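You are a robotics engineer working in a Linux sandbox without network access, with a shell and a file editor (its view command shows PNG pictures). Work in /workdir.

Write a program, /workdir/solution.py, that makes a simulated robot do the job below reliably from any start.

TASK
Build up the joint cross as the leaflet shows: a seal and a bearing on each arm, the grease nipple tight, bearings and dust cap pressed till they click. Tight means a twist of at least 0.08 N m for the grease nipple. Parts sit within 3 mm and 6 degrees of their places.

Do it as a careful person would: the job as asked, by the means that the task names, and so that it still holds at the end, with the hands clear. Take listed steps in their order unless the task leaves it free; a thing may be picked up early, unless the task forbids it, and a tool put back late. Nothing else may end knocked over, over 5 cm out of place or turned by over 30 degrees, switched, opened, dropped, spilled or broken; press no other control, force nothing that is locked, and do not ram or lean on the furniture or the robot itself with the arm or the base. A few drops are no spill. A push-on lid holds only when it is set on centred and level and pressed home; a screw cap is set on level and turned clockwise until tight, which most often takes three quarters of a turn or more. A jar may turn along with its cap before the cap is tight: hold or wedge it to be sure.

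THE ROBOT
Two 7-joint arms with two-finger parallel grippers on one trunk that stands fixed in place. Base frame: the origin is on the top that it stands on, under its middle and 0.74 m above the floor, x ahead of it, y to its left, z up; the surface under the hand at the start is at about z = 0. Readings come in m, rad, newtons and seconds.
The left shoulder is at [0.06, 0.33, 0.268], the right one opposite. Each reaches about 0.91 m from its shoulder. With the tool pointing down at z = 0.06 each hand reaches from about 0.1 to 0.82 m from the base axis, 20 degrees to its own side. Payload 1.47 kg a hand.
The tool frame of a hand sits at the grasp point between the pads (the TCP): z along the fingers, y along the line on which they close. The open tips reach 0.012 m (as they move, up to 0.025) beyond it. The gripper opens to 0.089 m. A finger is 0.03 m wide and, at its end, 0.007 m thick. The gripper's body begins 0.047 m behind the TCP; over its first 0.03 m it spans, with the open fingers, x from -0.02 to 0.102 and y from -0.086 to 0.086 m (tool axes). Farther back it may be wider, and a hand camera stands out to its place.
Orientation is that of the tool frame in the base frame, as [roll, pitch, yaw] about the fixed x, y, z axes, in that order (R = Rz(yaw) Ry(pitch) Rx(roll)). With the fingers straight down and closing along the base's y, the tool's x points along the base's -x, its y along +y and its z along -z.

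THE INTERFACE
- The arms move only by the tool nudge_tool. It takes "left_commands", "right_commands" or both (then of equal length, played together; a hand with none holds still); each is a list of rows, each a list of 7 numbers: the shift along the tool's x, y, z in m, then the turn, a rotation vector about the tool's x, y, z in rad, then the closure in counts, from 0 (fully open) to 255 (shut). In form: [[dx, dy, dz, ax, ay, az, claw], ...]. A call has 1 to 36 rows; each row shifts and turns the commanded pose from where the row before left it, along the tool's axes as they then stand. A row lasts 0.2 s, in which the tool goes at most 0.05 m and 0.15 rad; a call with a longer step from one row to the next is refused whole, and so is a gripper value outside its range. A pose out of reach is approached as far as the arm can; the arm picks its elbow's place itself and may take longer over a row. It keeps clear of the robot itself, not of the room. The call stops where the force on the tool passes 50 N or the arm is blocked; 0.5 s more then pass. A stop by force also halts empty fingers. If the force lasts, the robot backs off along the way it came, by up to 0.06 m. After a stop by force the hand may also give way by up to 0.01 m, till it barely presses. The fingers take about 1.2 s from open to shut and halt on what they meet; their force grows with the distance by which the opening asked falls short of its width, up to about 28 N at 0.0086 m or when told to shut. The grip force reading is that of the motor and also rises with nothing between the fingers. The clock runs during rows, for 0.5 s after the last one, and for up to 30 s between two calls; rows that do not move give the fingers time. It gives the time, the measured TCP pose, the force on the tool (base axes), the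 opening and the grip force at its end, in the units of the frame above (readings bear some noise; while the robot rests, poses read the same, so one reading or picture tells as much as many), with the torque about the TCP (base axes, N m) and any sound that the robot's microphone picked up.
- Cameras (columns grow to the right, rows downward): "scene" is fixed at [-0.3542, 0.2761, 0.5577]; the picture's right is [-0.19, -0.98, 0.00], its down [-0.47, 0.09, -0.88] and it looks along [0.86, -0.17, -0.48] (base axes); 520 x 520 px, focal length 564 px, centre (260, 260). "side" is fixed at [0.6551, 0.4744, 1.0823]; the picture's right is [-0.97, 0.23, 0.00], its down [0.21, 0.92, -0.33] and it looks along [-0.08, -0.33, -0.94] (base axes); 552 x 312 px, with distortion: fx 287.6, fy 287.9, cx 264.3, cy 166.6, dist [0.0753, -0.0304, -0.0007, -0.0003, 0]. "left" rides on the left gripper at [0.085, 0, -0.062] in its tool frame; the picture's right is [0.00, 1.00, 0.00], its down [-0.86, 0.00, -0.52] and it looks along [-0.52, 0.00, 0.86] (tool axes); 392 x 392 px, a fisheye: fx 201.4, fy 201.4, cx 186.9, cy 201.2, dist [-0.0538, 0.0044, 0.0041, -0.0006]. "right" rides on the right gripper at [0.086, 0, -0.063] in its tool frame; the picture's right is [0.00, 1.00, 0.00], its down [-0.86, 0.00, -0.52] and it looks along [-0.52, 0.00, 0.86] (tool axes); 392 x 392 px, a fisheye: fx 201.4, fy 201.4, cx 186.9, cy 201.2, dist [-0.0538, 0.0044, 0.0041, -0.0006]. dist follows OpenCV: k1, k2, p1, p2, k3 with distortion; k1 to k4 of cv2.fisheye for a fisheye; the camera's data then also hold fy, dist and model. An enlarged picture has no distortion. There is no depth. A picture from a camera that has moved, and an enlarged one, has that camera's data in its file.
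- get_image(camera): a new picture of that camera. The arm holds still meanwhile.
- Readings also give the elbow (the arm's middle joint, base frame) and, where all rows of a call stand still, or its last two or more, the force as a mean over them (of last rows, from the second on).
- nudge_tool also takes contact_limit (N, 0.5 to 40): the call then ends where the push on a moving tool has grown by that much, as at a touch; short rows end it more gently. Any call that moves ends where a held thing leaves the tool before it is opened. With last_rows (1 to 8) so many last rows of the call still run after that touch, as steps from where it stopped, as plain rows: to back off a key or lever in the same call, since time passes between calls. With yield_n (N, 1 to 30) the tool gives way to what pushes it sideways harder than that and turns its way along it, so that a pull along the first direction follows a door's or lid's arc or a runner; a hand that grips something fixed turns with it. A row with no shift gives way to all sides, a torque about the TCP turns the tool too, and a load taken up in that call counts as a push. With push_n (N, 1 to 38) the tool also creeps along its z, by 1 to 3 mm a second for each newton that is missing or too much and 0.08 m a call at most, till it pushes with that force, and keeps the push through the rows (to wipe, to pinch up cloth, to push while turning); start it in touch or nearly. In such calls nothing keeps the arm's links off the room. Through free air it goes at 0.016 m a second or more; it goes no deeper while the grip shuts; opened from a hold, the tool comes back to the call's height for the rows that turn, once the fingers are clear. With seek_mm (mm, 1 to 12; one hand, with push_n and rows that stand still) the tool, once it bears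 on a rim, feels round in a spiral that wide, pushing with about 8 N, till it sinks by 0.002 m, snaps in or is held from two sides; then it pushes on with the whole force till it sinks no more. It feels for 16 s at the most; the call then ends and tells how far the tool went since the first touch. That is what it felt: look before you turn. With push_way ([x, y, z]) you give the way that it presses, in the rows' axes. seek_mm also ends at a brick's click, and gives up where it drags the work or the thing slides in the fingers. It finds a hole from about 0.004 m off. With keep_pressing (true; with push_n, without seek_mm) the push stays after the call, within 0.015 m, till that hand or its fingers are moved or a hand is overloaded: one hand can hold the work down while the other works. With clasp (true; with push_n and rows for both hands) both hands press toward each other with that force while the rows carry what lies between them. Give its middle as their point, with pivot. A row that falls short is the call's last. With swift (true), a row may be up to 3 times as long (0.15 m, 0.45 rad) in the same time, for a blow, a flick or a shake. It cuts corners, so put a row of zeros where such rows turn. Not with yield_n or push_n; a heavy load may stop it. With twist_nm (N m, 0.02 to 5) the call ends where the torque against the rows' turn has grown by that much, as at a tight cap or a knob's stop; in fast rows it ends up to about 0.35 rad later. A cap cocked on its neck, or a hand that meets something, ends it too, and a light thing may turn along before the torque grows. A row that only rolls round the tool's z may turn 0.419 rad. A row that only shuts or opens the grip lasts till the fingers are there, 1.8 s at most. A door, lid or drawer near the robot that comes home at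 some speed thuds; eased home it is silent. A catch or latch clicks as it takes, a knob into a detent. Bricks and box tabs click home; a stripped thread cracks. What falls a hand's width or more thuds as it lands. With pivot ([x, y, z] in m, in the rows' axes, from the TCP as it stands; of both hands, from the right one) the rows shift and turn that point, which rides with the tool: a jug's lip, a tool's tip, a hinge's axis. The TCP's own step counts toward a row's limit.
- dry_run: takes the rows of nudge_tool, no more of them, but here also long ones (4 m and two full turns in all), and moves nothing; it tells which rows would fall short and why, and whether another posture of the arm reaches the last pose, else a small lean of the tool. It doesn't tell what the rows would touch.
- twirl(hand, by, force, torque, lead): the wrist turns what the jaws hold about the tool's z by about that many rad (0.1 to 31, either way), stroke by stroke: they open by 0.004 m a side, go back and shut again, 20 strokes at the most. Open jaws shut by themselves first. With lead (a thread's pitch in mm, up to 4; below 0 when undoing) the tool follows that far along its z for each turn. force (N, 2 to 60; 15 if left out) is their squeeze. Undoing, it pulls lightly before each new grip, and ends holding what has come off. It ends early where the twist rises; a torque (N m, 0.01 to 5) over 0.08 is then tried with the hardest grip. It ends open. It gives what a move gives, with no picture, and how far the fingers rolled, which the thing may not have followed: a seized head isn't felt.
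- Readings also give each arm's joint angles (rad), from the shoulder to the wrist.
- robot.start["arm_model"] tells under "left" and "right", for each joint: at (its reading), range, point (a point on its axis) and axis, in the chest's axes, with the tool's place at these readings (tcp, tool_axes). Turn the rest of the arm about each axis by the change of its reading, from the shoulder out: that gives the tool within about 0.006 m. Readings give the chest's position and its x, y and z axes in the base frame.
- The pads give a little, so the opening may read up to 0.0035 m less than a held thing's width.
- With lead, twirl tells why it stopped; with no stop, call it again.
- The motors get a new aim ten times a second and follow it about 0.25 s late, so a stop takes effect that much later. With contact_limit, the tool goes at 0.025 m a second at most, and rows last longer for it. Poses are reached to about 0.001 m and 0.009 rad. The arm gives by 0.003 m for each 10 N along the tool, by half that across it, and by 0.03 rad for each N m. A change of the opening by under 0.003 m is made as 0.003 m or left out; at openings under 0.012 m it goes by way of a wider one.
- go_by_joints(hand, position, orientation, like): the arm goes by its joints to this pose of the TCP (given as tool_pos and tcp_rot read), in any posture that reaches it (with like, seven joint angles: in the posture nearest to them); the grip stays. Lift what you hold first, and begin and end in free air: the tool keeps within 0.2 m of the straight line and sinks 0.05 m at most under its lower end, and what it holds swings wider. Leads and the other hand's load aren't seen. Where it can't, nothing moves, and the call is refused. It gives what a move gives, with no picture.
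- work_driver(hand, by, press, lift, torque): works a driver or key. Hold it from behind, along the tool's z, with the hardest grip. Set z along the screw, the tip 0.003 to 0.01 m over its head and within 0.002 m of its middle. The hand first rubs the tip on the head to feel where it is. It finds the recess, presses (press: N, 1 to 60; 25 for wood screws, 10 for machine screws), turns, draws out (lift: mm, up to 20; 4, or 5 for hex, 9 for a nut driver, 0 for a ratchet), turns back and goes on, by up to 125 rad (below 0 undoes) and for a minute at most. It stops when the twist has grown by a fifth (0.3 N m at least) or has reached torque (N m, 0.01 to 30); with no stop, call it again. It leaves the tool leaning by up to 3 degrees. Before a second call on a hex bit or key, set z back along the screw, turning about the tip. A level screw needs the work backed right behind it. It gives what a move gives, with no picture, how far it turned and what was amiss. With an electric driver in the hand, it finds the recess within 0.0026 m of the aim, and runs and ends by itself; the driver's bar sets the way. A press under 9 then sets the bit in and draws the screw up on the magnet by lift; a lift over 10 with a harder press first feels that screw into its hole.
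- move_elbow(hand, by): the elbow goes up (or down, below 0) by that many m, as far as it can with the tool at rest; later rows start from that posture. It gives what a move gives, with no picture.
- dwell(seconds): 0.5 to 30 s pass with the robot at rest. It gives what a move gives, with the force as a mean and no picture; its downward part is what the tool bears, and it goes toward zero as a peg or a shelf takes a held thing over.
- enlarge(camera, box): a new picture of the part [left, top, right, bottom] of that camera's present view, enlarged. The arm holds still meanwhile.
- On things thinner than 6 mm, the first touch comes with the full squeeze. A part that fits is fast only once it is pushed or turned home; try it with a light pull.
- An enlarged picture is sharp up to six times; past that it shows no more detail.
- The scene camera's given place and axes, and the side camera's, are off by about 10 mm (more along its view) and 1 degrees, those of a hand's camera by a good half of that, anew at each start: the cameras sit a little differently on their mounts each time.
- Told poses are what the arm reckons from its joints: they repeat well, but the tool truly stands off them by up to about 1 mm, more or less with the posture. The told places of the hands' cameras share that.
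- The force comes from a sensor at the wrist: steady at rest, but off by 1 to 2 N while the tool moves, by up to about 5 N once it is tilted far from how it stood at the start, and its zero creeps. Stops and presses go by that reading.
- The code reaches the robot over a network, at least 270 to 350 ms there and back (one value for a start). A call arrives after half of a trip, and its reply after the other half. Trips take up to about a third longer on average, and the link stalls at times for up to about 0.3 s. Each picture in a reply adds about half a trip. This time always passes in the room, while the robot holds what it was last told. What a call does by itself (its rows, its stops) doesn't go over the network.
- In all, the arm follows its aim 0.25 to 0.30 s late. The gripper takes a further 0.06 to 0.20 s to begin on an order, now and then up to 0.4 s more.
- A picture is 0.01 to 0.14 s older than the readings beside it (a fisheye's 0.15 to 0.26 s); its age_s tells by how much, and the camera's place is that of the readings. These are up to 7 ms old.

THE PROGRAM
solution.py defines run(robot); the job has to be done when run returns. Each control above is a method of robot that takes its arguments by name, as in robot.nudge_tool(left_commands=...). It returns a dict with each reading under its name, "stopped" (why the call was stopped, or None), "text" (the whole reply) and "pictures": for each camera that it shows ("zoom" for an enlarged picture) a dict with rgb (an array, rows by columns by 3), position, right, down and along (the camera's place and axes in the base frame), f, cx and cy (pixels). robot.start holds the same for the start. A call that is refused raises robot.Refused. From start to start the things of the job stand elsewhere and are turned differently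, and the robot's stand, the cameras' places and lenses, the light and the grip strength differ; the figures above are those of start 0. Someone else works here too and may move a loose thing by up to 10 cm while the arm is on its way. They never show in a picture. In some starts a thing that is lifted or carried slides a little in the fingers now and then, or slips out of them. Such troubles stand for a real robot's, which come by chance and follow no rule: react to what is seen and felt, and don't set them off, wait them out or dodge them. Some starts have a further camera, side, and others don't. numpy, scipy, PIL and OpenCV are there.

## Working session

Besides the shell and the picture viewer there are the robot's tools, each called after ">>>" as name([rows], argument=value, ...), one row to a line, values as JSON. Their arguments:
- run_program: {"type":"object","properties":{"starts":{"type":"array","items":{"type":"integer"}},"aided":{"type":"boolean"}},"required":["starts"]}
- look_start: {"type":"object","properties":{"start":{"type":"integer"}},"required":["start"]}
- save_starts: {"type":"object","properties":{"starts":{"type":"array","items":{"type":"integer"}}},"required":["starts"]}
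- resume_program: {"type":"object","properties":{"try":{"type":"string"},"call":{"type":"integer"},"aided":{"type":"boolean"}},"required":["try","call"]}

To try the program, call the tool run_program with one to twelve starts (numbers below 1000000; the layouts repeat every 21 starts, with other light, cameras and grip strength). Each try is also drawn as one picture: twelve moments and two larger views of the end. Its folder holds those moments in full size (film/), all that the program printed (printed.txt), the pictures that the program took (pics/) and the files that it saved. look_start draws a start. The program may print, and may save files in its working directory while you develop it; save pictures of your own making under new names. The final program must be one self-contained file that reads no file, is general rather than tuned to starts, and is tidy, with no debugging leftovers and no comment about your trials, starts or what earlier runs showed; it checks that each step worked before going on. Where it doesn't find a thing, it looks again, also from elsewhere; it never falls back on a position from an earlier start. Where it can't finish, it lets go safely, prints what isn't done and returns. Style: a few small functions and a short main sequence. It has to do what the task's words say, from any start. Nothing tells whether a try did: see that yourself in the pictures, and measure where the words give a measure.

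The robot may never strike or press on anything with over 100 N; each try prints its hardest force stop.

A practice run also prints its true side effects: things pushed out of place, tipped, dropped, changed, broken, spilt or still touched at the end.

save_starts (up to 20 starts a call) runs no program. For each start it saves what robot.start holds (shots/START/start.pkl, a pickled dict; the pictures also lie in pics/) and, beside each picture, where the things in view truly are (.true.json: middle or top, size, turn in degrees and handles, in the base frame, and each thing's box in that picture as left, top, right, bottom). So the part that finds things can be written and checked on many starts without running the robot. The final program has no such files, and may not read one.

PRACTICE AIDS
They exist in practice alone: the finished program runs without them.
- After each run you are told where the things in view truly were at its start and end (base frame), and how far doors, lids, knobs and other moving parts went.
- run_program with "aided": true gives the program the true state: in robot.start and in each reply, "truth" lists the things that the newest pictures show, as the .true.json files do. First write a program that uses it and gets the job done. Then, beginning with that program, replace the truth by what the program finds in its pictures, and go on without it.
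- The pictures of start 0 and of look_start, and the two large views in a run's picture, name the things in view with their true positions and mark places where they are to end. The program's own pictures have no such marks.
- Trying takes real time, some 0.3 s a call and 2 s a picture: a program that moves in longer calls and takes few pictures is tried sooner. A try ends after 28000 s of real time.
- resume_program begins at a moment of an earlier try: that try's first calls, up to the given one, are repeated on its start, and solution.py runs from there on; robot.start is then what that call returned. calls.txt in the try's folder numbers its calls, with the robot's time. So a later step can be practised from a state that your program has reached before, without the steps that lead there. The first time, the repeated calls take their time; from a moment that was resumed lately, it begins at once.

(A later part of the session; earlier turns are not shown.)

```bash
cd /workdir && cat src/a_geometry.py src/b_kinematics.py
```

```text
"""Builds up a joint cross: four seals, four bearings, the grease nipple and its dust cap.

Poses are 4 x 4 matrices in the base frame. A round part's own z is its axis, pointing the way
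that it goes on. Things are found coarsely by their colours and then measured by their edges.
"""
from collections import namedtuple
from copy import copy
from itertools import product

import cv2
import numpy as np
from numpy.linalg import inv, norm
from scipy.sparse.csgraph import dijkstra
from scipy.spatial.distance import cdist
from scipy.spatial.transform import Rotation

X, Y, Z = np.eye(3)


class Trouble(Exception):
    """A step didn't work and may be tried again."""


# ---------------------------------------------------------------- geometry

def unit(v):
    return v / np.maximum(norm(v, axis=-1, keepdims=True), 1e-12)


def heading(angle):
    return np.array([np.cos(angle), np.sin(angle), 0.0])


def pose(place=(0, 0, 0), turn=(0, 0, 0)):
    T = np.eye(4)
    T[:3, :3], T[:3, 3] = Rotation.from_rotvec(turn).as_matrix(), place
    return T


def frame(place, z, x):
    """The pose with this z axis whose x axis is as near to x as it can be."""
    T, y = pose(place), unit(np.cross(z, x))
    T[:3, :3] = np.c_[np.cross(y, unit(z)), y, unit(z)]
    return T


def shifted(T, by):
    return pose(by) @ T


def turn_of(T):
    return Rotation.from_matrix(T[:3, :3]).as_rotvec()


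def carry(T, points):
    return points @ np.swapaxes(T[..., :3, :3], -1, -2) + T[..., None, :3, 3]


def gap_between(A, B):
    """How far apart two poses are, with 0.1 rad counted as 0.01 m."""
    return norm(A[:3, 3] - B[:3, 3]) + .1 * norm(turn_of(inv(A) @ B))


def spins(T, step):
    return [T @ pose(turn=angle * Z) for angle in np.radians(np.arange(0, 360, step))]


def headings(T, step):
    """The pose turned on the spot, about the vertical."""
    return [S @ pose(-T[:3, 3]) @ T for S in spins(pose(T[:3, 3]), step)]


def moved(T, balls):
    return np.c_[carry(T, balls[:, :3]), balls[:, 3]]


def chain(*nodes, gap):
    """Points along a polyline, at most `gap` apart. Further columns are interpolated too."""
    nodes = np.array(nodes, float)
    legs = [np.linspace(a, b, int(norm((b - a)[:3]) / gap) + 1, endpoint=False) for a, b in zip(nodes, nodes[1:])]
    return np.vstack(legs + [nodes[-1]])


def solid(T, *half):
    """A box (three half sizes), a cylinder along z (radius, half length) or a ball (radius)."""
    return T, half


def placed(T, solids):
    return [(T @ S, half) for S, half in solids]


def distance(solids, points, horizon=0.12):
    """Signed distance from each point to the nearest solid, capped at the horizon."""
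    flat = points.reshape(-1, 3)
    out = np.full(len(flat), horizon)
    square = (flat ** 2).sum(1)
    for T, half in solids:
        middle = T[:3, 3]
        near = np.nonzero(square - 2 * flat @ middle + middle @ middle < (norm(half) + horizon) ** 2)[0]
        if len(near):
            d = np.abs((flat[near] - middle) @ T[:3, :3]).T
            if len(half) < 3:
                d = np.array([np.hypot(d[0], d[1]), d[2]] if len(half) == 2 else [norm(d, axis=0)])
            d = d - np.array(half)[:, None]
            out[near] = np.minimum(out[near], norm(np.maximum(d, 0), axis=0) + np.minimum(d.max(0), 0))
    return out.reshape(points.shape[:-1])


# ---------------------------------------------------------------- the arms' kinematics and bulk

# The right arm, in modified DH terms (a, alpha, d). The left one is its mirror image.
LINKS = [pose([a, 0, 0], [np.radians(alpha), 0, 0]) @ pose([0, 0, d]) for a, alpha, d in (
    (0, 0, .268), (0, -90, 0), (0, 90, .293), (.0525, 90, 0), (.0775, 90, .3425), (0, 90, 0), (.076, -90, .097))]
SENSE = np.array([1, 1, 1, -1, 1, 1, 1])
LOWEST = np.array([-3.0, -1.95, -3.0, 0.42, -3.0, -1.55, -2.97])
HIGHEST = np.array([3.0, 2.0, 3.0, 3.05, 3.0, 3.0, 2.97])
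SHOULDER = np.array([.06, -.33, .268])
MIRROR = {'right': np.eye(4), 'left': np.diag([1., -1, 1, 1])}
LINK_BALLS = [chain(*nodes, gap=.05) for nodes in (
    [(0, 0, -.21, .055), (0, 0, 0, .055), (0, .068, 0, .055)],
    [(0, 0, .07, .057), (0, -.11, .068, .057), (0, -.11, 0, .057), (0, -.19, 0, .057)],
    [(0, 0, -.1, .052), (.052, .02, 0, .052), (.05, -.07, 0, .052)],
    [(0, 0, .066, .054), (.08, -.074, .065, .054), (.078, -.08, 0, .054), (.0775, -.18, 0, .054)],
    [(0, 0, -.17, .048), (0, .042, -.12, .04), (0, .068, -.065, .037), (0, .058, 0, .043)],
    [(0, 0, -.05, .046), (0, 0, .01, .049), (.076, -.005, 0, .047), (.076, .08, 0, .046)])]
MAST = [solid(pose([0, 0, .04]), .05, .042), solid(pose([-.03, 0, .09]), .093, .027, .013),
        solid(pose([-.015, 0, .1], -.32 * Y) @ pose(.45 * Z), .032, .45), solid(pose([-.3, 0, .93]), .08, .11, .07)]
OPEN = .0887


def tip_reach(width):
    """How far the finger tips stand beyond the TCP at this opening."""
    return np.sqrt(.055 ** 2 - (width / 2 - .009) ** 2) - .0299


def hand_balls(width):
    """The gripper and its camera as balls (x, y, z, radius) in the tool frame."""
    tip, half = tip_reach(width), width / 2
    finger = [(x, half + r, tip - back, r) for back, r, n in ((.0035, .0035, 5), (.01, .0035, 5), (.019, .006, 3), (.03, .007, 3))
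              for x in np.linspace(r - .015, .015 - r, n)]
    finger += [(0, half + .014, tip - .043, .018), (0, half + .026, tip - .062, .019), (0, .047 + half / 2, -.07, .019),
               (0, .02, -.07, .029)]
    body = [(0, 0, -.1, .043), (0, 0, -.13, .046), (.086, 0, -.064, .028), (.07, 0, -.1, .024), (.05, 0, -.125, .022),
            (-.045, 0, -.11, .018)]
    return np.vstack([finger, np.multiply(finger, [1, -1, 1, 1]), body])


def link_poses(q):
    """Poses of the right arm's seven links and of its tool, for rows of joint angles."""
    angles = np.atleast_2d(q) * SENSE + np.pi * (SENSE < 0)
    T, spin, out = pose(SHOULDER * [1, 1, 0]), np.tile(np.eye(4), (len(angles), 1, 1)), []
    for link, c, s in zip(LINKS, np.cos(angles.T), np.sin(angles.T)):
        spin[:, 0, 0], spin[:, 0, 1], spin[:, 1, 0], spin[:, 1, 1] = c, -s, s, c
        T = T @ link @ spin
        out.append(T)
    return out + [T @ pose(.15 * Z)]


def tool_poses(side, q):
    return MIRROR[side] @ link_poses(q)[-1] @ MIRROR[side]


def arm_balls(side, q, hand):
    """Middles (one set for each row of angles) and radii of the balls that cover an arm."""
    T, M = link_poses(q), MIRROR[side]
    middles = [carry(M @ link, balls[:, :3]) for link, balls in zip(T, LINK_BALLS)] + [carry(M @ T[-1] @ M, hand[:, :3])]
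    return np.concatenate(middles, 1), np.concatenate([balls[:, 3] for balls in LINK_BALLS + [hand]])


def clearance(side, q, hand, solids):
    """For each row of angles, the least gaps round the arm, the hand's body, and the fingers with their load."""
    middles, radii = arm_balls(side, q, hand)
    link = np.repeat(np.arange(7), [len(balls) for balls in LINK_BALLS + [hand]])
    bulky = (radii > .017) & (np.arange(len(radii)) >= 5)
    gaps = np.minimum(distance(solids, middles, .1), middles[..., 2]) - radii
    i, j = np.nonzero(bulky & (link >= 5) & (link - link[:, None] >= 3) & (radii[:, None] > .017))
    own = norm(middles[:, i] - middles[:, j], axis=2) - radii[i] - radii[j]
    return np.c_[np.minimum(gaps[:, bulky & (link < 6)].min(1), own.min(1)), gaps[:, bulky & (link == 6)].min(1), gaps[:, radii <= .017].min(1)]


def reach(side, goals, q, rounds=18):
    """Joint angles near q for each goal, with the elbow's joint kept, and whether they reach it."""
    goals, q, free = MIRROR[side] @ goals @ MIRROR[side], np.array(q, float), [0, 1, 3, 4, 5]
    for step in range(rounds + 1):
        T = link_poses(q)
        place, way = T[-1][:, :3, 3], T[-1][:, :3, 2]
        miss = np.c_[goals[:, :3, 3] - place, .25 * (goals[:, :3, 2] - way)]
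        if step == rounds:
            break
        axes = np.stack([T[j][:, :3, 2] * SENSE[j] for j in free], 1)
        levers = place[:, None] - np.stack([T[j][:, :3, 3] for j in free], 1)
        J = np.concatenate([np.cross(axes, levers), .25 * np.cross(axes, way[:, None])], 2)
        move = np.linalg.solve(J @ J.transpose(0, 2, 1) + 1e-4 * np.eye(5), J @ miss[..., None])[..., 0]
        q[:, free] += move / np.maximum(1, 2 * np.abs(move).max(1, keepdims=True))
        q[:, :6] = np.clip(q[:, :6], LOWEST[:6], HIGHEST[:6])
    across = np.einsum('ni,nij->jn', goals[:, :3, 0], T[-1][:, :3, :2])
    q[:, 6] = (q[:, 6] + np.arctan2(across[1], across[0]) + np.pi) % (2 * np.pi) - np.pi
    return q, (norm(miss, axis=1) < 5e-4) & (np.abs(q[:, 6]) < HIGHEST[6])


def postures(side, goals):
    """Many postures for each goal: the goals' indices and the joint angles."""
    shapes = np.array(list(product([0, -.35, .35, -.75, .75], [(0, 1.3), (1.5, 1.3), (-1.5, 1.3), (0, -.5)])), object)
    index = np.repeat(np.arange(len(goals)), len(shapes))
    wrist = carry(MIRROR[side], goals[index, :3, 3] - .2 * goals[index, :3, 2]) - SHOULDER
    far = np.hypot(wrist[:, 0], wrist[:, 1])
    elbow, (roll, bend) = np.tile(shapes[:, 0], len(goals)).astype(float), np.tile(np.stack(shapes[:, 1]), (len(goals), 1)).T
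    seeds = np.c_[np.arctan2(wrist[:, 1], wrist[:, 0]) - elbow, 2 * far - .7, elbow, 3.2 - 3 * far, roll, bend, 0 * far]
    q, ok = reach(side, goals[index], np.clip(seeds, LOWEST, HIGHEST))
    index, q = index[ok], q[ok]
    single = np.unique(np.c_[index, np.round(q * 4)], axis=0, return_index=True)[1]
    return index[single], q[single]


def route(side, start, goal, hand, solids, margin=.03):
    """Joint angles to pass through from start to goal (a lazy road map), or None."""
    weight = np.array([1, 1, .8, .8, .4, .4, .2])
    ends = np.array([start, goal])
    tight = clearance(side, ends, hand, solids) - .002

    def free(q):
        wanted = np.minimum(margin, (tight + .03 * cdist(q * weight, ends * weight)[..., None]).min(1))
        return (clearance(side, q, hand, solids) >= wanted).all(1)

    def passable(a, b):
        return free(np.linspace(a, b, int(norm((a - b) * weight) / .025) + 3)).all()

    random, nodes, judged = np.random.default_rng(0), ends, {}
    for spread in (0, .25, .45, .45, .8):
        if spread:
            along = random.uniform(-.3, 1.3, (400, 1)).clip(0, 1)
            new = start + along * (goal - start) + random.normal(size=(400, 7)) * spread * random.uniform(.1, 1.3, (400, 1))
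            new = np.clip(new, LOWEST, HIGHEST)
            nodes = np.vstack([nodes, new[free(new)][:150]])
        cost = cdist(nodes * weight, nodes * weight) ** 2 + .05
        for _ in range(100):
            for (i, j), ok in judged.items():
                cost[i, j] = cost[j, i] = cost[i, j] if ok else np.inf
            before = dijkstra(cost, indices=1, return_predecessors=True)[1]
            if before[0] < 0:
                break
            path = [0]
            while path[-1] != 1:
                path.append(before[path[-1]])
            for i, j in set(zip(path, path[1:])) - set(judged):
                judged[i, j] = passable(nodes[i], nodes[j])
            if all(judged[leg] for leg in zip(path, path[1:])):
                stops = [0]
                while stops[-1] != 1:
                    stops.append(next(j for j in path[::-1] if judged.get((stops[-1], j)) or passable(nodes[stops[-1]], nodes[j])))
                return nodes[stops]
    return None


def ways(side, paths, hand, solids):
    """Postures in which an arm can follow each path (a row of poses): index, first angles, cost."""
    paths, least, ample = np.array(paths), np.array([.01, .003, .0004]), np.array([.04, .015, .004])
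    middles = carry(paths, hand[:, :3])
    index = np.nonzero((np.minimum(distance(solids, middles, .05), middles[..., 2]) > hand[:, 3]).all((1, 2)))[0]
    if not len(index):
        return index, np.zeros((0, 7)), np.zeros(0)
    which, q = postures(side, paths[index, -1])
    index, gaps, strain = index[which], np.tile(ample, (len(q), 1)), np.zeros(len(q))
    for goals in paths.transpose(1, 0, 2, 3)[::-1]:
        if len(q):
            new, ok = reach(side, goals[index], q, rounds=7)
            gaps = np.minimum(gaps, clearance(side, new, hand, solids))
            strain = np.maximum(strain, np.maximum(.8 - new[:, 3], 0) + np.maximum(.35 - np.abs(new[:, 5]), 0))
            ok &= (np.abs(new - q).max(1) < .9) & (gaps > least).all(1)
            index, q, gaps, strain = index[ok], new[ok], gaps[ok], strain[ok]
    return index, q, (1 - gaps / ample) @ [2, .8, .8] + strain + .4 * np.abs(q[:, 2]) + .1 * np.abs(q[:, 4]) + .3 * (q[:, 5] < 0)
```

```bash
cd /workdir && cat src/c_vision.py
```

```text
# ---------------------------------------------------------------- seeing

MOUNT = frame([.0855, 0, -.0625], [-.5175, 0, .8557], Y)
BENCH, BLUE, GREEN, RED, YELLOW, PALE, DARK, STEEL = range(8)


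def ramp(value, width):
    return np.clip(.5 + value / width, 0, 1)


class View:
    """A picture with its camera. One from a hand camera is placed by the tool's pose and the mount."""

    def __init__(self, picture, arm=None):
        self.data, self.arm = picture, arm
        self.light = cv2.GaussianBlur(picture['rgb'].astype('f4'), (0, 0), .7) + 10
        self.size = np.array(self.light.shape[1::-1])
        self.depth, self.classes, self.fingers = np.full(self.light.shape[:2], 9, 'f4'), None, []
        if arm:
            self.tool, tip, side = arm.pose, tip_reach(arm.width), arm.width / 2
            self.fingers = placed(arm.pose, [solid(pose([0, s * (side + .0065), tip - .04]), .016, .007, .041) for s in (1, -1)])
            if picture.get('model') == 'fisheye':
                self.depth[int(.82 * self.size[1]):] = 0

    def camera(self):
        return self.tool @ self.arm.mount if self.arm else frame(self.data['position'], self.data['along'], self.data['right'])

    def project(self, points, camera=None):
        """Pixels of the points, and their distances (infinite for those outside the picture)."""
        data, camera = self.data, self.camera() if camera is None else camera
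        v = (points - camera[:3, 3]) @ camera[:3, :3]
        off = np.maximum(np.hypot(v[..., 0], v[..., 1]), 1e-9)
        angle, k = np.arctan2(off, v[..., 2]), data.get('dist', (0, 0))
        r = angle if data.get('model') == 'fisheye' else np.tan(np.minimum(angle, 1.1))
        pixels = v[..., :2] * (data['f'] * r * (1 + k[0] * r ** 2 + k[1] * r ** 4) / off)[..., None] + [data['cx'] - .5, data['cy'] - .5]
        inside = (angle < 1.0) & ((pixels > 2) & (pixels < self.size - 3)).all(-1)
        return pixels, np.where(inside, np.hypot(off, v[..., 2]), np.inf)

    def hide(self, balls):
        """Marks what lies behind these balls (x, y, z, radius) as unseen."""
        middles, radii = balls[:, :3], balls[:, 3]
        far = norm(middles - self.camera()[:3, 3], axis=1)
        ahead = (middles - self.camera()[:3, 3]) @ self.camera()[:3, 2] > .3 * far
        for pixel, d, r in zip(self.project(middles[ahead])[0], far[ahead], radii[ahead]):
            if d > 1.2 * r:
                cover = np.full_like(self.depth, 9)
                cv2.circle(cover, pixel.astype(int).tolist(), int(self.data['f'] * np.arcsin(r / d)) + 2, d - r, -1)
                np.minimum(self.depth, cover, out=self.depth)

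    def without(self, balls):
        self.colours()
        view = copy(self)
        view.depth = self.depth.copy()
        view.hide(balls)
        return view

    def tinted(self, colour):
        """This view with no other edges than those of one colour."""
        view = copy(self)
        view.light = 100 + 100 * cv2.GaussianBlur(self.colours()[..., [colour] * 3], (0, 0), 1.5)
        return view

    def colours(self):
        """How much each pixel is of each colour class, judged against the bench's own blue."""
        if self.classes is None:
            r, g, b = np.moveaxis(np.log(self.light), -1, 0)
            tint = np.dstack([r - g, b - g, g])
            bluish = tint[(b - r > .09) & (g - r > .05) & (b - g > -.03) & (g > 4.3)]
            bench = np.median(bluish, 0) if len(bluish) > 500 else [-.16, .1, 4.9]
            u, v, light = np.moveaxis(tint - np.float32(bench), -1, 0)
            steel = ramp(.07 - np.abs(u - .15), .04) * ramp(.045 - np.abs(v + .098), .03) * ramp(light + .75, .2)
            self.classes = np.dstack([
                ramp(.11 - np.hypot(u, v), .07) * ramp(light + .6, .3), ramp(v - u - .22, .2) * ramp(v - .08, .1),
                ramp(-u - v - .25, .2) * ramp(.08 - u, .1), ramp(u + .45 * v - .28, .2),
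                ramp(-v - .62, .2) * ramp(.28 - u - .45 * v, .2) * ramp(u - .1, .1),
                ramp(u - .1, .08) * ramp(light + .1, .3), ramp(-light - .5, .4),
                cv2.morphologyEx(steel, cv2.MORPH_OPEN, np.ones((5, 5)))])
        return self.classes


def marks(colour, weight, points):
    """Points of a thing at which a colour is expected (or, with a weight below 0, is not)."""
    points = np.reshape(points, (-1, 3))
    return np.c_[points, np.full(len(points), colour), np.full(len(points), weight / len(points))]


def grid(xs, ys, zs):
    return np.array(list(product(*map(np.atleast_1d, (xs, ys, zs)))), float)


def disc(middle, radius, step):
    span = np.arange(-radius, radius + step / 2, step)
    places = grid(span, span, 0)
    return places[norm(places, axis=1) < radius + step / 2] + middle


def likeness(views, pattern, poses):
    """How well the views show a pattern of marks at each pose: at most the sum of its good weights."""
    points, colour = carry(poses, pattern[:, :3]), pattern[:, 3].astype(int)
    total, seen = 0, .3
    for view in views:
        pixels, far = view.project(points)
        column, row = np.moveaxis(np.clip(pixels + .5, 0, view.size - 1).astype(int), -1, 0)
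        weight = (far < view.depth[row, column]) * np.minimum(1 / far ** 2, 12)
        total, seen = total + weight * view.colours()[row, column, colour], seen + weight
    return total / seen @ pattern[:, 4]


def search(views, pattern, places, step, turns=24, rest=np.eye(4)):
    """The pose on the bench, near one of the places, at which the pattern fits best, and its likeness."""
    def poses(tried):
        T = np.tile(np.eye(4), (len(tried), 1, 1))
        T[:, :3, :3], T[:, :2, 3] = Rotation.from_rotvec(tried[:, 2:] * Z).as_matrix(), tried[:, :2]
        return T @ rest

    def scores(tried):
        parts = np.array_split(tried, len(tried) * len(pattern) // 100000 + 1)
        return np.concatenate([likeness(views, pattern, poses(part)) for part in parts])

    if not len(places):
        return rest, -1
    random, spread = np.random.default_rng(0), np.array([step, step, 2 * np.pi / turns])
    best = np.c_[np.repeat(np.array(places)[:, :2], turns, 0), np.tile(np.arange(turns) * spread[2], len(places))]
    for shrink, keep in ((.4, 150), (.3, 80), (.2, 40), (.15, 20), (.1, 10), (.06, 5), (.04, 3), (.02, 1)):
        best = best[np.argsort(-scores(best))[:keep]]
        n = 6 + 400 // keep
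        tried = best[:, None] + random.normal(size=(len(best), n, 3)) * spread * shrink * (np.arange(n) > 0)[:, None]
        best = tried[np.arange(len(best)), scores(tried.reshape(-1, 3)).reshape(-1, n).argmax(1)]
    return poses(best)[0], scores(best)[0]


class Turned:
    """A turned body for edge fitting: a closed profile of (radius, z) points swept round z."""

    def __init__(self, profile, facets=36, at=np.eye(4), scale=(1, 1, 1), smooth=False, edges=True):
        profile, self.facets = np.array(profile, float), facets
        self.to_own = inv(at @ np.diag([*scale, 1]))
        self.cell = np.ptp(profile, axis=0) / 100
        self.corner = profile.min(0) - 5 * self.cell
        section = cv2.fillPoly(np.zeros((111, 111), 'u1'), [np.round((profile - self.corner) / self.cell).astype('i4')], 1)
        self.section = cv2.erode(section, np.ones((3, 3), 'u1')) > 0
        around = np.array([heading((k + .5) * 2 * np.pi / facets) for k in range(facets)])
        mesh = carry(inv(self.to_own), profile[:, :1, None] * around + profile[:, 1:, None] * Z)
        along, across = np.roll(mesh, -1, 0) - mesh, np.roll(mesh, -1, 1) - mesh
        normals = unit(np.cross(across + np.roll(across, -1, 0), along))
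        self.edges = np.zeros((0, 13))
        for i, k, (way, leg, sharp) in product(range(len(profile) * edges), range(facets), ((0, across, not smooth), (1, along, facets < 9))):
            length, other = norm(leg[i, k]), normals[i, k - 1] if way else normals[i - 1, k]
            if length > 1e-4 and profile[i, 0] + way * profile[(i + 1) % len(profile), 0] > 0:
                n = min(int(length / .003) + 1, 14)
                points = mesh[i, k] + np.outer(np.arange(n) + .5, leg[i, k] / n)
                self.edges = np.vstack([self.edges, np.c_[points, np.tile(np.r_[unit(leg[i, k]), normals[i, k], other, sharp], (n, 1))]])

    def contains(self, points):
        x, y, z = np.moveaxis(carry(self.to_own, points), -1, 0)
        half = np.pi / self.facets
        radius = np.hypot(x, y) * np.cos((np.arctan2(y, x) + half) % (2 * half) - half) / np.cos(half)
        i, j = np.moveaxis(np.clip(np.round((np.stack([radius, z], -1) - self.corner) / self.cell), 0, 110).astype(int), -1, 0)
        return self.section[j, i]


def outline(model, T, view, camera, blockers):
    """The creases and silhouettes that a view shows: points and tangents in the model's frame, and their share."""
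    edges, eye = np.vstack([body.edges for body in model]), carry(inv(T), camera[None, :3, 3])[0]
    ray = unit(eye - edges[:, :3])
    one, two = (edges[:, 6:9] * ray).sum(1) > 0, (edges[:, 9:12] * ray).sum(1) > 0
    keep = ((one != two) | (one & two & (edges[:, 12] > 0))) & (np.abs((edges[:, 3:6] * ray).sum(1)) < .96)
    edges, ray = edges[keep], ray[keep]
    sight = edges[:, None, :3] + ray[:, None] * np.r_[.0012, .0025, .004:.1:.0025][:, None]
    plain = ~np.any([body.contains(sight).any(1) for body in model], 0)
    edges, sight = edges[plain], sight[plain]
    points = carry(T, edges[:, :3])
    shown = ((distance(view.fingers + list(blockers), carry(T, sight), .001) > 0).all(1) & (points[:, 2] > -.002)
             & np.isfinite(view.project(points, camera)[1]))
    return edges[shown, :3], edges[shown, 3:6], shown.sum() / max(len(shown), 1)


def nearest_edges(view, camera, points, tangents, span):
    """For each point: the pixel of the likeliest edge within `span` m, the normal, the strength, the scale."""
    pixels, far = view.project(points, camera)
    along = unit(view.project(points + 1e-4 * tangents, camera)[0] - pixels)
    normal, scale = along[:, ::-1] * [-1, 1], view.data['f'] / np.median(far)
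    span = max(span * scale, 1.6)
    steps = np.arange(-int(2 * span) - 3, int(2 * span) + 4) / 2
    line = (pixels[:, None] + normal[:, None] * steps[:, None]).astype('f4')
    profile = sum(cv2.remap(view.light, line + np.float32(k * along[:, None]), None, cv2.INTER_LINEAR,
                            borderMode=cv2.BORDER_REPLICATE) for k in (-1.5, 0, 1.5)) / 3
    slope = norm(profile[:, 2:] - profile[:, :-2], axis=2) / profile.mean((1, 2))[:, None]
    peaks = slope[:, 1:-1] * (slope[:, 1:-1] >= np.maximum(slope[:, 2:], slope[:, :-2]))
    best, each = np.argmax(np.sqrt(peaks) * np.exp(-.6 * (steps[2:-2] / span) ** 2), 1), np.arange(len(points))
    a, b, c = (slope[each, best + k] for k in range(3))
    shift = steps[2:-2][best] + np.clip(.25 * (a - c) / np.minimum(a - 2 * b + c, -1e-6), -.5, .5)
    return pixels + normal * shift[:, None], normal, np.clip((peaks[each, best] - .025) / .08, 0, 1), scale


def fit(model, T, views, slack, blockers=(), axes=np.eye(4), mount_slack=0, spans=(.003, .002, .0012, .0007, .0005), start=0):
    """Moves a model, by about `slack` along and round the given axes, till its edges lie on those seen.

    With `mount_slack`, the hand camera's mount is moved too. The model may also swell a little, as blur
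    makes it do. Gives the pose, the mount's change and the share of the outline that was found.
    """
    prior, pivot = np.r_[slack, np.zeros(6) + mount_slack, .006], shifted(axes, T[:3, 3] - axes[:3, 3])
    values, found, own = np.r_[np.zeros(6) + start, np.zeros(7)], 0, inv(pivot) @ T

    def unpack(values):
        x = values * prior
        return pivot @ pose(x[:3], x[3:6]) @ own, pose(x[6:9], x[9:12]), 1 + x[12]

    def misses(values):
        place, change, swell = unpack(values)
        return np.concatenate([((view.project(carry(place, swell * points), view.camera() @ change)[0] - pixels) * normal).sum(1)
                               / max(1, .0002 * scale) for view, points, pixels, normal, _, scale in seen])

    for span in spans:
        (place, change, swell), seen, shown = unpack(values), [], 0
        for view in views:
            points, tangents, share = outline(model, place, view, view.camera() @ change, blockers)
            if len(points) > 5 and share > .1:
                shown = max(shown, min(share / .35, 1))
                edges = nearest_edges(view, view.camera() @ change, carry(place, swell * points), tangents @ place[:3, :3].T, span)
                seen.append((view, points, *edges))
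        if not seen:
            return T, np.eye(4), 0
        normals, strength = (np.concatenate([item[k] for item in seen]) for k in (3, 4))
        miss, rarity = misses(values), np.mean((normals @ normals.T) ** 8 + .05, 1) ** -1
        rarity = rarity / rarity.mean()
        slope = np.stack([(misses(values + step) - miss) / .01 if free else 0 * miss for step, free in zip(.01 * np.eye(13), prior)], 1)
        step = np.zeros(13)
        for _ in range(8):
            weight = rarity * strength ** 2 / (1 + ((miss + slope @ step) / max(.5, span / .001)) ** 2) * min(1, 60 * len(seen) / len(miss))
            step = -np.linalg.solve(slope.T * weight @ slope + np.eye(13), slope.T * weight @ miss + values)
        values = values + step
        found = shown * np.mean(rarity * (np.abs(misses(values)) < 1.2) * np.minimum(2 * strength, 1))
    return *unpack(values)[:2], found


def best_fit(model, guesses, views, slack, blockers, axes=np.eye(4), scatters=(.7, .7, 1, 1, 1.5, 1.5, 2, 2, 3)):
    """The best fit from several guesses, tried from further off if none is good: pose and share found."""
    random, fits = np.random.default_rng(0), [fit(model, T, views, slack, blockers, axes)[::2] for T in guesses]
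    likeliest = [guesses[k] for k in np.argsort([-found for _, found in fits])[:3]]
    for scatter in scatters:
        if max(found for _, found in fits) < .78:
            fits += [fit(model, T, views, slack, blockers, axes, start=scatter * random.normal(size=6))[::2] for T in likeliest]
    return max(fits, key=lambda item: item[1])
```

```bash
cd /workdir && cat src/d_arm.py src/e_parts.py
```

```text
# ---------------------------------------------------------------- moving an arm

class Arm:
    """One arm with its latest readings.

    `aim` is the pose that it was last told to keep, `bias` what its told places are off by, and `idle` the
    force that it last felt in free air. It may have a `part` in a `hold`, at the pose `held` in the tool frame.
    """

    def __init__(self, robot, side):
        self.robot, self.side = robot, side
        self.claw, self.mount, self.lens = 0, MOUNT, robot.start['pictures'][side]
        self.bias, self.calibrated, self.clicks = np.zeros(3), False, 0
        self.parking = self.idle = self.part = self.held = self.hold = None
        self.read(robot.start)
        self.aim = self.pose

    def read(self, reply):
        def reading(name):
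            return np.array(reply[f'{self.side}_{name}'], float)

        self.pose = pose(reading('tool_pos') + self.bias, Rotation.from_euler('xyz', reading('tcp_rot')).as_rotvec())
        self.q, self.width = reading('joint angles'), float(reading('grip_width'))
        self.force, self.torque = reading('wrist_force'), reading('wrist_torque')
        self.stopped, self.text = reply.get('stopped'), reply.get('text', '')
        self.clicks += 'snap' in (reply.get('heard') or '')

    def hand(self):
        return np.vstack([hand_balls(self.width)] + ([moved(self.held, self.part.kind.balls)] if self.part else []))

    def balls(self, q=None):
        middles, radii = arm_balls(self.side, self.q if q is None else q, self.hand())
        return np.c_[middles[0], radii][radii > .0065]

    def close_up(self, place, radius):
        """An enlarged picture of the ball of this radius round a place."""
        wide = View(self.lens, self)
        pixel, far = wide.project(place)
        if not np.isfinite(far):
            raise Trouble('the place to be looked at is out of view')
        half = max(self.lens['f'] * radius / far, wide.size[0] / 12)
        box = np.clip(np.r_[pixel - half, pixel + half], 0, wide.size[0]).round().astype(int).tolist()
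        return View(self.robot.enlarge(camera=self.side, box=box)['pictures']['zoom'], self)

    def rows(self, steps, **options):
        rows = [[*map(float, step), self.claw] for step in steps]
        self.read(self.robot.nudge_tool(**{self.side + '_commands': rows}, **options))
        if self.stopped or 'push_n' in options or 'yield_n' in options or 'out of reach' in self.text:
            self.aim = self.pose

    def slide(self, goal, step=.02, rest=0, **options):
        """Goes straight to the goal. Tells whether it got there with no stop."""
        start, shift, turn = self.aim, goal[:3, 3] - self.aim[:3, 3], turn_of(inv(self.aim) @ goal)
        n = min(int(max(norm(shift) / step, norm(turn) / .12)) + 1, 36 - rest)
        steps = [np.r_[shift / n @ (start @ pose(turn=turn * i / n))[:3, :3], turn / n] for i in range(n)]
        self.aim = goal
        self.rows(steps + [np.zeros(6)] * rest, **options)
        return not self.stopped and norm(self.pose[:3, 3] - goal[:3, 3]) < .008

    def settle(self, goal):
        """Comes to rest at a pose in free air, and makes up for what the aim is off by."""
        for _ in range(3):
            self.slide(goal, rest=2)
            miss = inv(self.pose) @ goal
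            if norm(miss[:3, 3]) < .0005 and norm(turn_of(miss)) < .012:
                break
            self.aim = self.pose
        self.idle = self.force

    def feel(self, goal, way, force):
        """Goes on from rest by small steps, giving way sideways, till a click or a force. Gives how far short it ended."""
        clicks = self.clicks
        for _ in range(30):
            felt, short = self.force - self.idle, (goal - self.pose)[:3, 3] @ way
            push = -felt @ way
            if short < .0005 or push > force or self.clicks > clicks or self.stopped:
                break
            ahead, aside = min(short + .0003, .0003 * (force + 2 - push), .004), felt + push * way
            self.slide(shifted(self.aim, ahead * way + .0003 * aside * ramp(norm(aside) - 1.2, 1)), step=.002)
        return short

    def ease_off(self, way):
        self.slide(shifted(self.pose, -.0005 * way), step=.004)

    def holding(self):
        return self.part is not None and self.width > .002 and abs(self.width - self.hold.width) < .0042

    def rest(self):
        self.read(self.robot.dwell(seconds=.6))

    def grip(self, width):
        self.claw = int(np.clip(round(255 * (1 - width / OPEN)), 0, 255))
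        self.rows([np.zeros(6)])

    def swing(self, q):
        """Goes by the joints to a posture, in stages short enough to keep to the way checked."""
        stages = np.linspace(self.q, q, 9)
        way = tool_poses(self.side, stages)
        bulge = norm(way[:, :3, 3] - np.linspace(way[0, :3, 3], way[-1, :3, 3], 9), axis=1).max()
        if bulge > .045 or np.abs(q - self.q)[:6].max() > 1.5:
            self.swing(stages[4])
            return self.swing(q)
        self.read(self.robot.go_by_joints(
            hand=self.side, position=way[-1, :3, 3].tolist(), like=q.tolist(),
            orientation=Rotation.from_matrix(way[-1, :3, :3]).as_euler('xyz').tolist()))
        self.aim = self.pose if self.stopped else shifted(way[-1], self.bias)
        if self.stopped:
            raise Trouble(f'the {self.side} arm was stopped on its way')


# ---------------------------------------------------------------- the things of the job

def rod(radius, low, high, **how):
    return Turned([(0, low), (radius, low), (radius, high), (0, high)], **how)


def block(length, width, low, high, **how):
    return rod(.5 ** .5, low, high, facets=4, scale=(length, width, 1), **how)


def loop(radius, z, n=16):
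    return np.array([radius * heading(2 * np.pi * k / n) + z * Z for k in range(n)])


def border(x, y, z, gap):
    return chain((x, y, z), (-x, y, z), (-x, -y, z), (x, -y, z), (x, y, z), gap=gap)[1:]


def holds(down, closing, width, *ways_in):
    """Tool poses on a part, with the camera either way round.

    A way in gives the lean from `down`, and how far down and aside the pads' lower corner then is.
    """
    square, poses = frame(0, down, np.cross(closing, down)), []
    for lean, depth, aside in ways_in:
        T = square @ pose([aside, 0, depth], lean * Y) @ pose([-.015 if lean < 0 else .015, 0, -tip_reach(width)])
        poses += spins(T, 180)
    return poses


def bulk(kind):
    return (norm(kind.balls[:, :3], axis=1) + kind.balls[:, 3]).max()


def either_way(*ways_in):
    return [(sign * lean, depth, sign * aside) for lean, depth, aside in ways_in for sign in ((1, -1) if lean else (1,))]


# A hold: tool poses on the part, the degrees between like ones round its axis, the openings on the way
# in, on the part and to let go, and whether the part can be fitted from it or only moved.
Hold = namedtuple('Hold', 'tools step opening width release fitting')
# How a part goes on: its seats on the cross, how far short of one it is let go, how far it has gone on
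# by then, and the tool poses, opening and force with which empty fingers drive it home.
Joint = namedtuple('Joint', 'seats short depth tools opening force')
# A kind of thing: colour marks, ways to rest on the bench (the handiest first), edges, and its bulk as solids and as balls.
Kind = namedtuple('Kind', 'name marks rests model solids balls holds joint', defaults=((), None))

AXIS_Z, TOP_Z = .078, .1123
TRUNNIONS = [frame(AXIS_Z * Z, -heading(np.pi / 4 + k * np.pi / 2), Z) for k in range(4)]
BOARD = pose([0, -.098, 0], 1.04 * X) @ pose(.15 * Y)
SLOTS = {name: [frame([x, y, z], -Y, Z) for x in (-.05, .05)] for name, y, z in (('seal', -.04, .037), ('bearing', .035, .0378))}
BEARING_PROFILE = [(0, -.0134), (.029, -.0134), (.03, -.0124), (.03, -.0025), (.03, -.0007), (.03, .0124), (.029, .0134),
                   (.0262, .0134), (0, .0134)]
PEG = frame([.024, 0, .0335], -Z, X)

BENCH_MARKS = np.vstack([marks(BENCH, weight, border(.7 + out, .42 + out, 0, .1))
                         for out, weight in ((-.1, .3), (-.04, .3), (-.012, .4), (.015, -.4), (.045, -.3), (.1, -.3))])
WALLS = [solid(pose([0, .94, .5]), 1.5, .5, 1.5), solid(pose([-1.21, 0, .5]), .5, 1.5, 1.5)]

LEAFLET = Kind(
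    'leaflet', np.vstack([marks(colour, weight, carry(BOARD, points)) for colour, weight, points in (
        (PALE, .5, border(.198, .138, 0, .04)), (PALE, -.3, border(.228, .168, 0, .04)), (BENCH, -.5, border(.15, .09, 0, .05)),
        (DARK, .3, np.vstack([loop(.015, 0, 6) + [.127, -.087, 0], loop(.008, 0, 3) + [-.022, -.065, 0]])),
        (GREEN, .3, np.vstack([grid([-.05, -.025, 0], -.116, 0), grid([-.17, -.15, -.13], .022, 0)])))]),
    [np.eye(4), pose(.08 * Z, -1.69 * X) @ pose(-.1325 * Z)], [],
    [solid(BOARD, .215, .155, .008), solid(np.eye(4), .215, .1, .006)],
    moved(BOARD, np.c_[grid(np.linspace(-.19, .19, 9), np.linspace(-.13, .13, 7), 0), np.full(63, .032)]))
CROSS = Kind(
    'cross', np.vstack([marks(GREEN, 1, border(.066, .066, .0095, .015)), marks(GREEN, -.7, border(.088, .088, .005, .02)),
                        marks(DARK, .3, loop(.018, .1, 8)), marks(PALE, .15, [carry(T, -.062 * Z[None]) for T in TRUNNIONS])]),
    [np.eye(4)],
    [Turned([(0, -.0754), (.0186, -.0754), (.0207, -.0733), (.0207, -.046), (.0263, -.046), (.0263, -.005), (0, -.005)], at=T)
     for T in TRUNNIONS]
    + [block(.15, .15, 0, .0095), rod(.0052, .105, TOP_Z, facets=20), rod(.025, .01, .05, edges=False),
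       Turned([(.041 * np.sin(a), AXIS_Z - .0335 * np.cos(a)) for a in np.linspace(0, np.pi, 12)], edges=False)],
    [solid(np.eye(4), .075, .075, .0105), solid(pose(.02 * Z), .032, .03), solid(pose(AXIS_Z * Z), .0343), solid(pose(AXIS_Z * Z), .034, .022)]
    + [solid(T, radius, half) for T in TRUNNIONS[:2] for radius, half in ((.0207, .0754), (.0263, .046))],
    np.array([[0, 0, AXIS_Z, .04]] + [[*carry(T, -out * Z[None])[0], .022] for T in TRUNNIONS for out in (.045, .063)]))
CRADLE = Kind(
    'cradle', np.vstack([marks(RED, .5, [carry(T, loop(.0255, 0, 12)) for T in SLOTS['seal']]),
                         marks(RED, -.3, [carry(T, loop(.0255, 0, 6)) for T in SLOTS['bearing']]),
                         marks(PALE, .8, border(.089, .059, .008, .02)), marks(PALE, -.6, border(.105, .075, .002, .02))]),
    [np.eye(4)], [block(.19, .13, 0, .008)],
    [solid(np.eye(4), .095, .065, .008)] + [solid(pose([*T[:2, 3], 0]), .026, .018, .015) for T in SLOTS['seal'] + SLOTS['bearing']],
    np.zeros((0, 4)))
HOLDER = Kind(
    'holder', np.vstack([marks(BLUE, 1, border(.038, .014, .026, .012)), marks(BLUE, -.3, border(.06, .035, .013, .02)),
                         marks(BENCH, .15, border(.06, .035, .013, .02)), marks(YELLOW, .3, carry(PEG, loop(.003, -.004, 4)))]),
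    [np.eye(4)], [block(.09, .04, 0, .026)], [solid(np.eye(4), .045, .02, .026)], np.zeros((0, 4)))
SEAL = Kind(
    'seal', np.vstack([marks(RED, 1.1, loop(.0255, 0)), marks(RED, -.4, loop(.036, 0)), marks(RED, -.3, loop(.012, 0, 6))]),
    [frame(.029 * Z, X, Z), frame(.005 * Z, Z, X)], [Turned([(.0224, -.005), (.0288, -.005), (.0288, .005), (.0224, .005)])],
    [solid(np.eye(4), .0288, .005)], np.c_[loop(.024, 0), np.full(16, .007)],
    [Hold(holds(-X, Z, .01, (0, -.0221, -.015)), 15, .03, .01, .0177, True),
     Hold([pose(.0256 * Y) @ T for T in holds(-Z, Y, .0064, *either_way((1.05, .003, .002), (.78, .003, 0), (.4, .003, -.004)))], 15, .02, .0064, .016, False)],
    Joint([T @ pose(-.051 * Z) for T in TRUNNIONS], .0155, .0139, holds(-X, Y, .0447, (0, .0054, -.035)), .0447, 8))
BEARING = Kind(
    'bearing', np.vstack([marks(STEEL, 1.3, np.vstack([loop(.026, .008), loop(.026, -.008)])), marks(BENCH, -.5, loop(.02, 0, 8)),
                          marks(STEEL, -.8, np.vstack([loop(.042, .02), loop(.042, -.02)]))]),
    [frame(.0133 * Z, -Z, X), frame(.0133 * Z, Z, X), frame(.0298 * Z, X, Z)], [Turned(BEARING_PROFILE)],
    [solid(np.eye(4), .03, .0135)], np.c_[np.vstack([loop(.018, 0, 10), [0, 0, 0]]), np.full(11, .016)],
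    [Hold(holds(-X, Y, .06, *either_way((0, .007, -.015), (.4, .012, -.008), (.8, .012, 0), (1.15, .014, .003)))
          + [T for down in (Z, -Z) for T in holds(down, Y, .06, (.78, .009, -.002), (.4, .009, -.009))], 15, .076, .06, .072, True),
     Hold(holds(-X, Z, .027, (0, -.005, -.015), (0, -.015, -.015)), 10, .047, .0267, .045, False)],
    Joint([T @ pose(-.07 * Z) for T in TRUNNIONS], 0, .0187, holds(-X, Y, 0, (0, .006, -.0433)), 0, 32))
NIPPLE = Kind(
    'grease nipple', np.vstack([marks(YELLOW, .7, grid(0, 0, np.linspace(-.008, .01, 5))), marks(BENCH, -.5, grid(0, 0, np.linspace(-.011, .011, 6))),
                                marks(YELLOW, -.5, grid(0, [-.016, .016], [-.012, 0, .012])), marks(BENCH, .4, grid(0, [-.015, .015], [-.012, 0, .012]))]),
    [frame(.0085 * Z, X, Z)],
    [rod(.0098, -.0051, .0051, facets=6), Turned([(0, .002), (.00475, .002), (.00475, .0123), (.0037, .0133), (0, .0133)], 24),
     Turned([(0, -.0156), (.0018, -.0156), (.0033, -.0138), (.0031, -.012), (.0021, -.0102), (.0024, -.0085), (.004, -.006), (0, -.004)],
            24, smooth=True)],
    [solid(np.eye(4), .0098, .0051), solid(pose(-.001 * Z), .0048, .0145)], np.array([[0, 0, z, .011] for z in (-.006, .004)]),
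    [Hold(holds(-X, Y, .0197, (.1, .0068, -.0258))[1:], 60, .03, .0197, .03, True),
     Hold(holds(-X, Y, .0197, *either_way(*[(lean, .0066, .018 * lean - .015) for lean in (0, .2, .4, .6, .8)])), 60, .03, .0197, .03, False),
     Hold([pose(turn=rock * Y) @ T for rock in (0, .09, -.09) for T in holds(-X, Z, .0293, (0, .005, -.005), (0, .005, -.025), *either_way(
         (.1, .0055, -.005), (.1, .0055, -.015), (.1, .0075, -.025), *[(lean, .006, .018 * lean - .014) for lean in (0, .25, .4, .55, .7)]))],
         60, .04, .0293, .04, False)],
    Joint([frame(.1175 * Z, -Z, X)], .004, .0042, holds(Z, Y, .018, (0, -.001, -.015))[:1], .03, 5))
CAP = Kind(
    'dust cap', np.vstack([marks(YELLOW, 1, loop(.003, 0, 6)), marks(YELLOW, -.7, loop(.016, 0, 8))]),
    [frame(.0075 * Z, -Z, X), frame(.007 * Z, X, Z), frame(.0075 * Z, Z, X)], [Turned([(0, -.0075), (.0055, -.0075), (.007, -.0055), (.007, .0075), (0, .0075)], 24)],
    [solid(np.eye(4), .007, .0075)], np.array([[0, 0, 0, .011]]),
    [Hold(holds(Z, Y, .0136, (0, .0045, -.015), (.4, .0055, -.007), (.75, .0055, -.001), (1.05, .0055, .001))
          + holds(-X, Y, .0136, *either_way((.78, .0052, 0))) + holds(-Z, Y, .0136, (.78, .0055, 0)), 15, .03, .0136, .026, True)],
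    Joint([frame(.1312 * Z, -Z, X)], 0, .0094, holds(Z, Y, 0, (0, -.0075, -.015))[:1], 0, 22))
```

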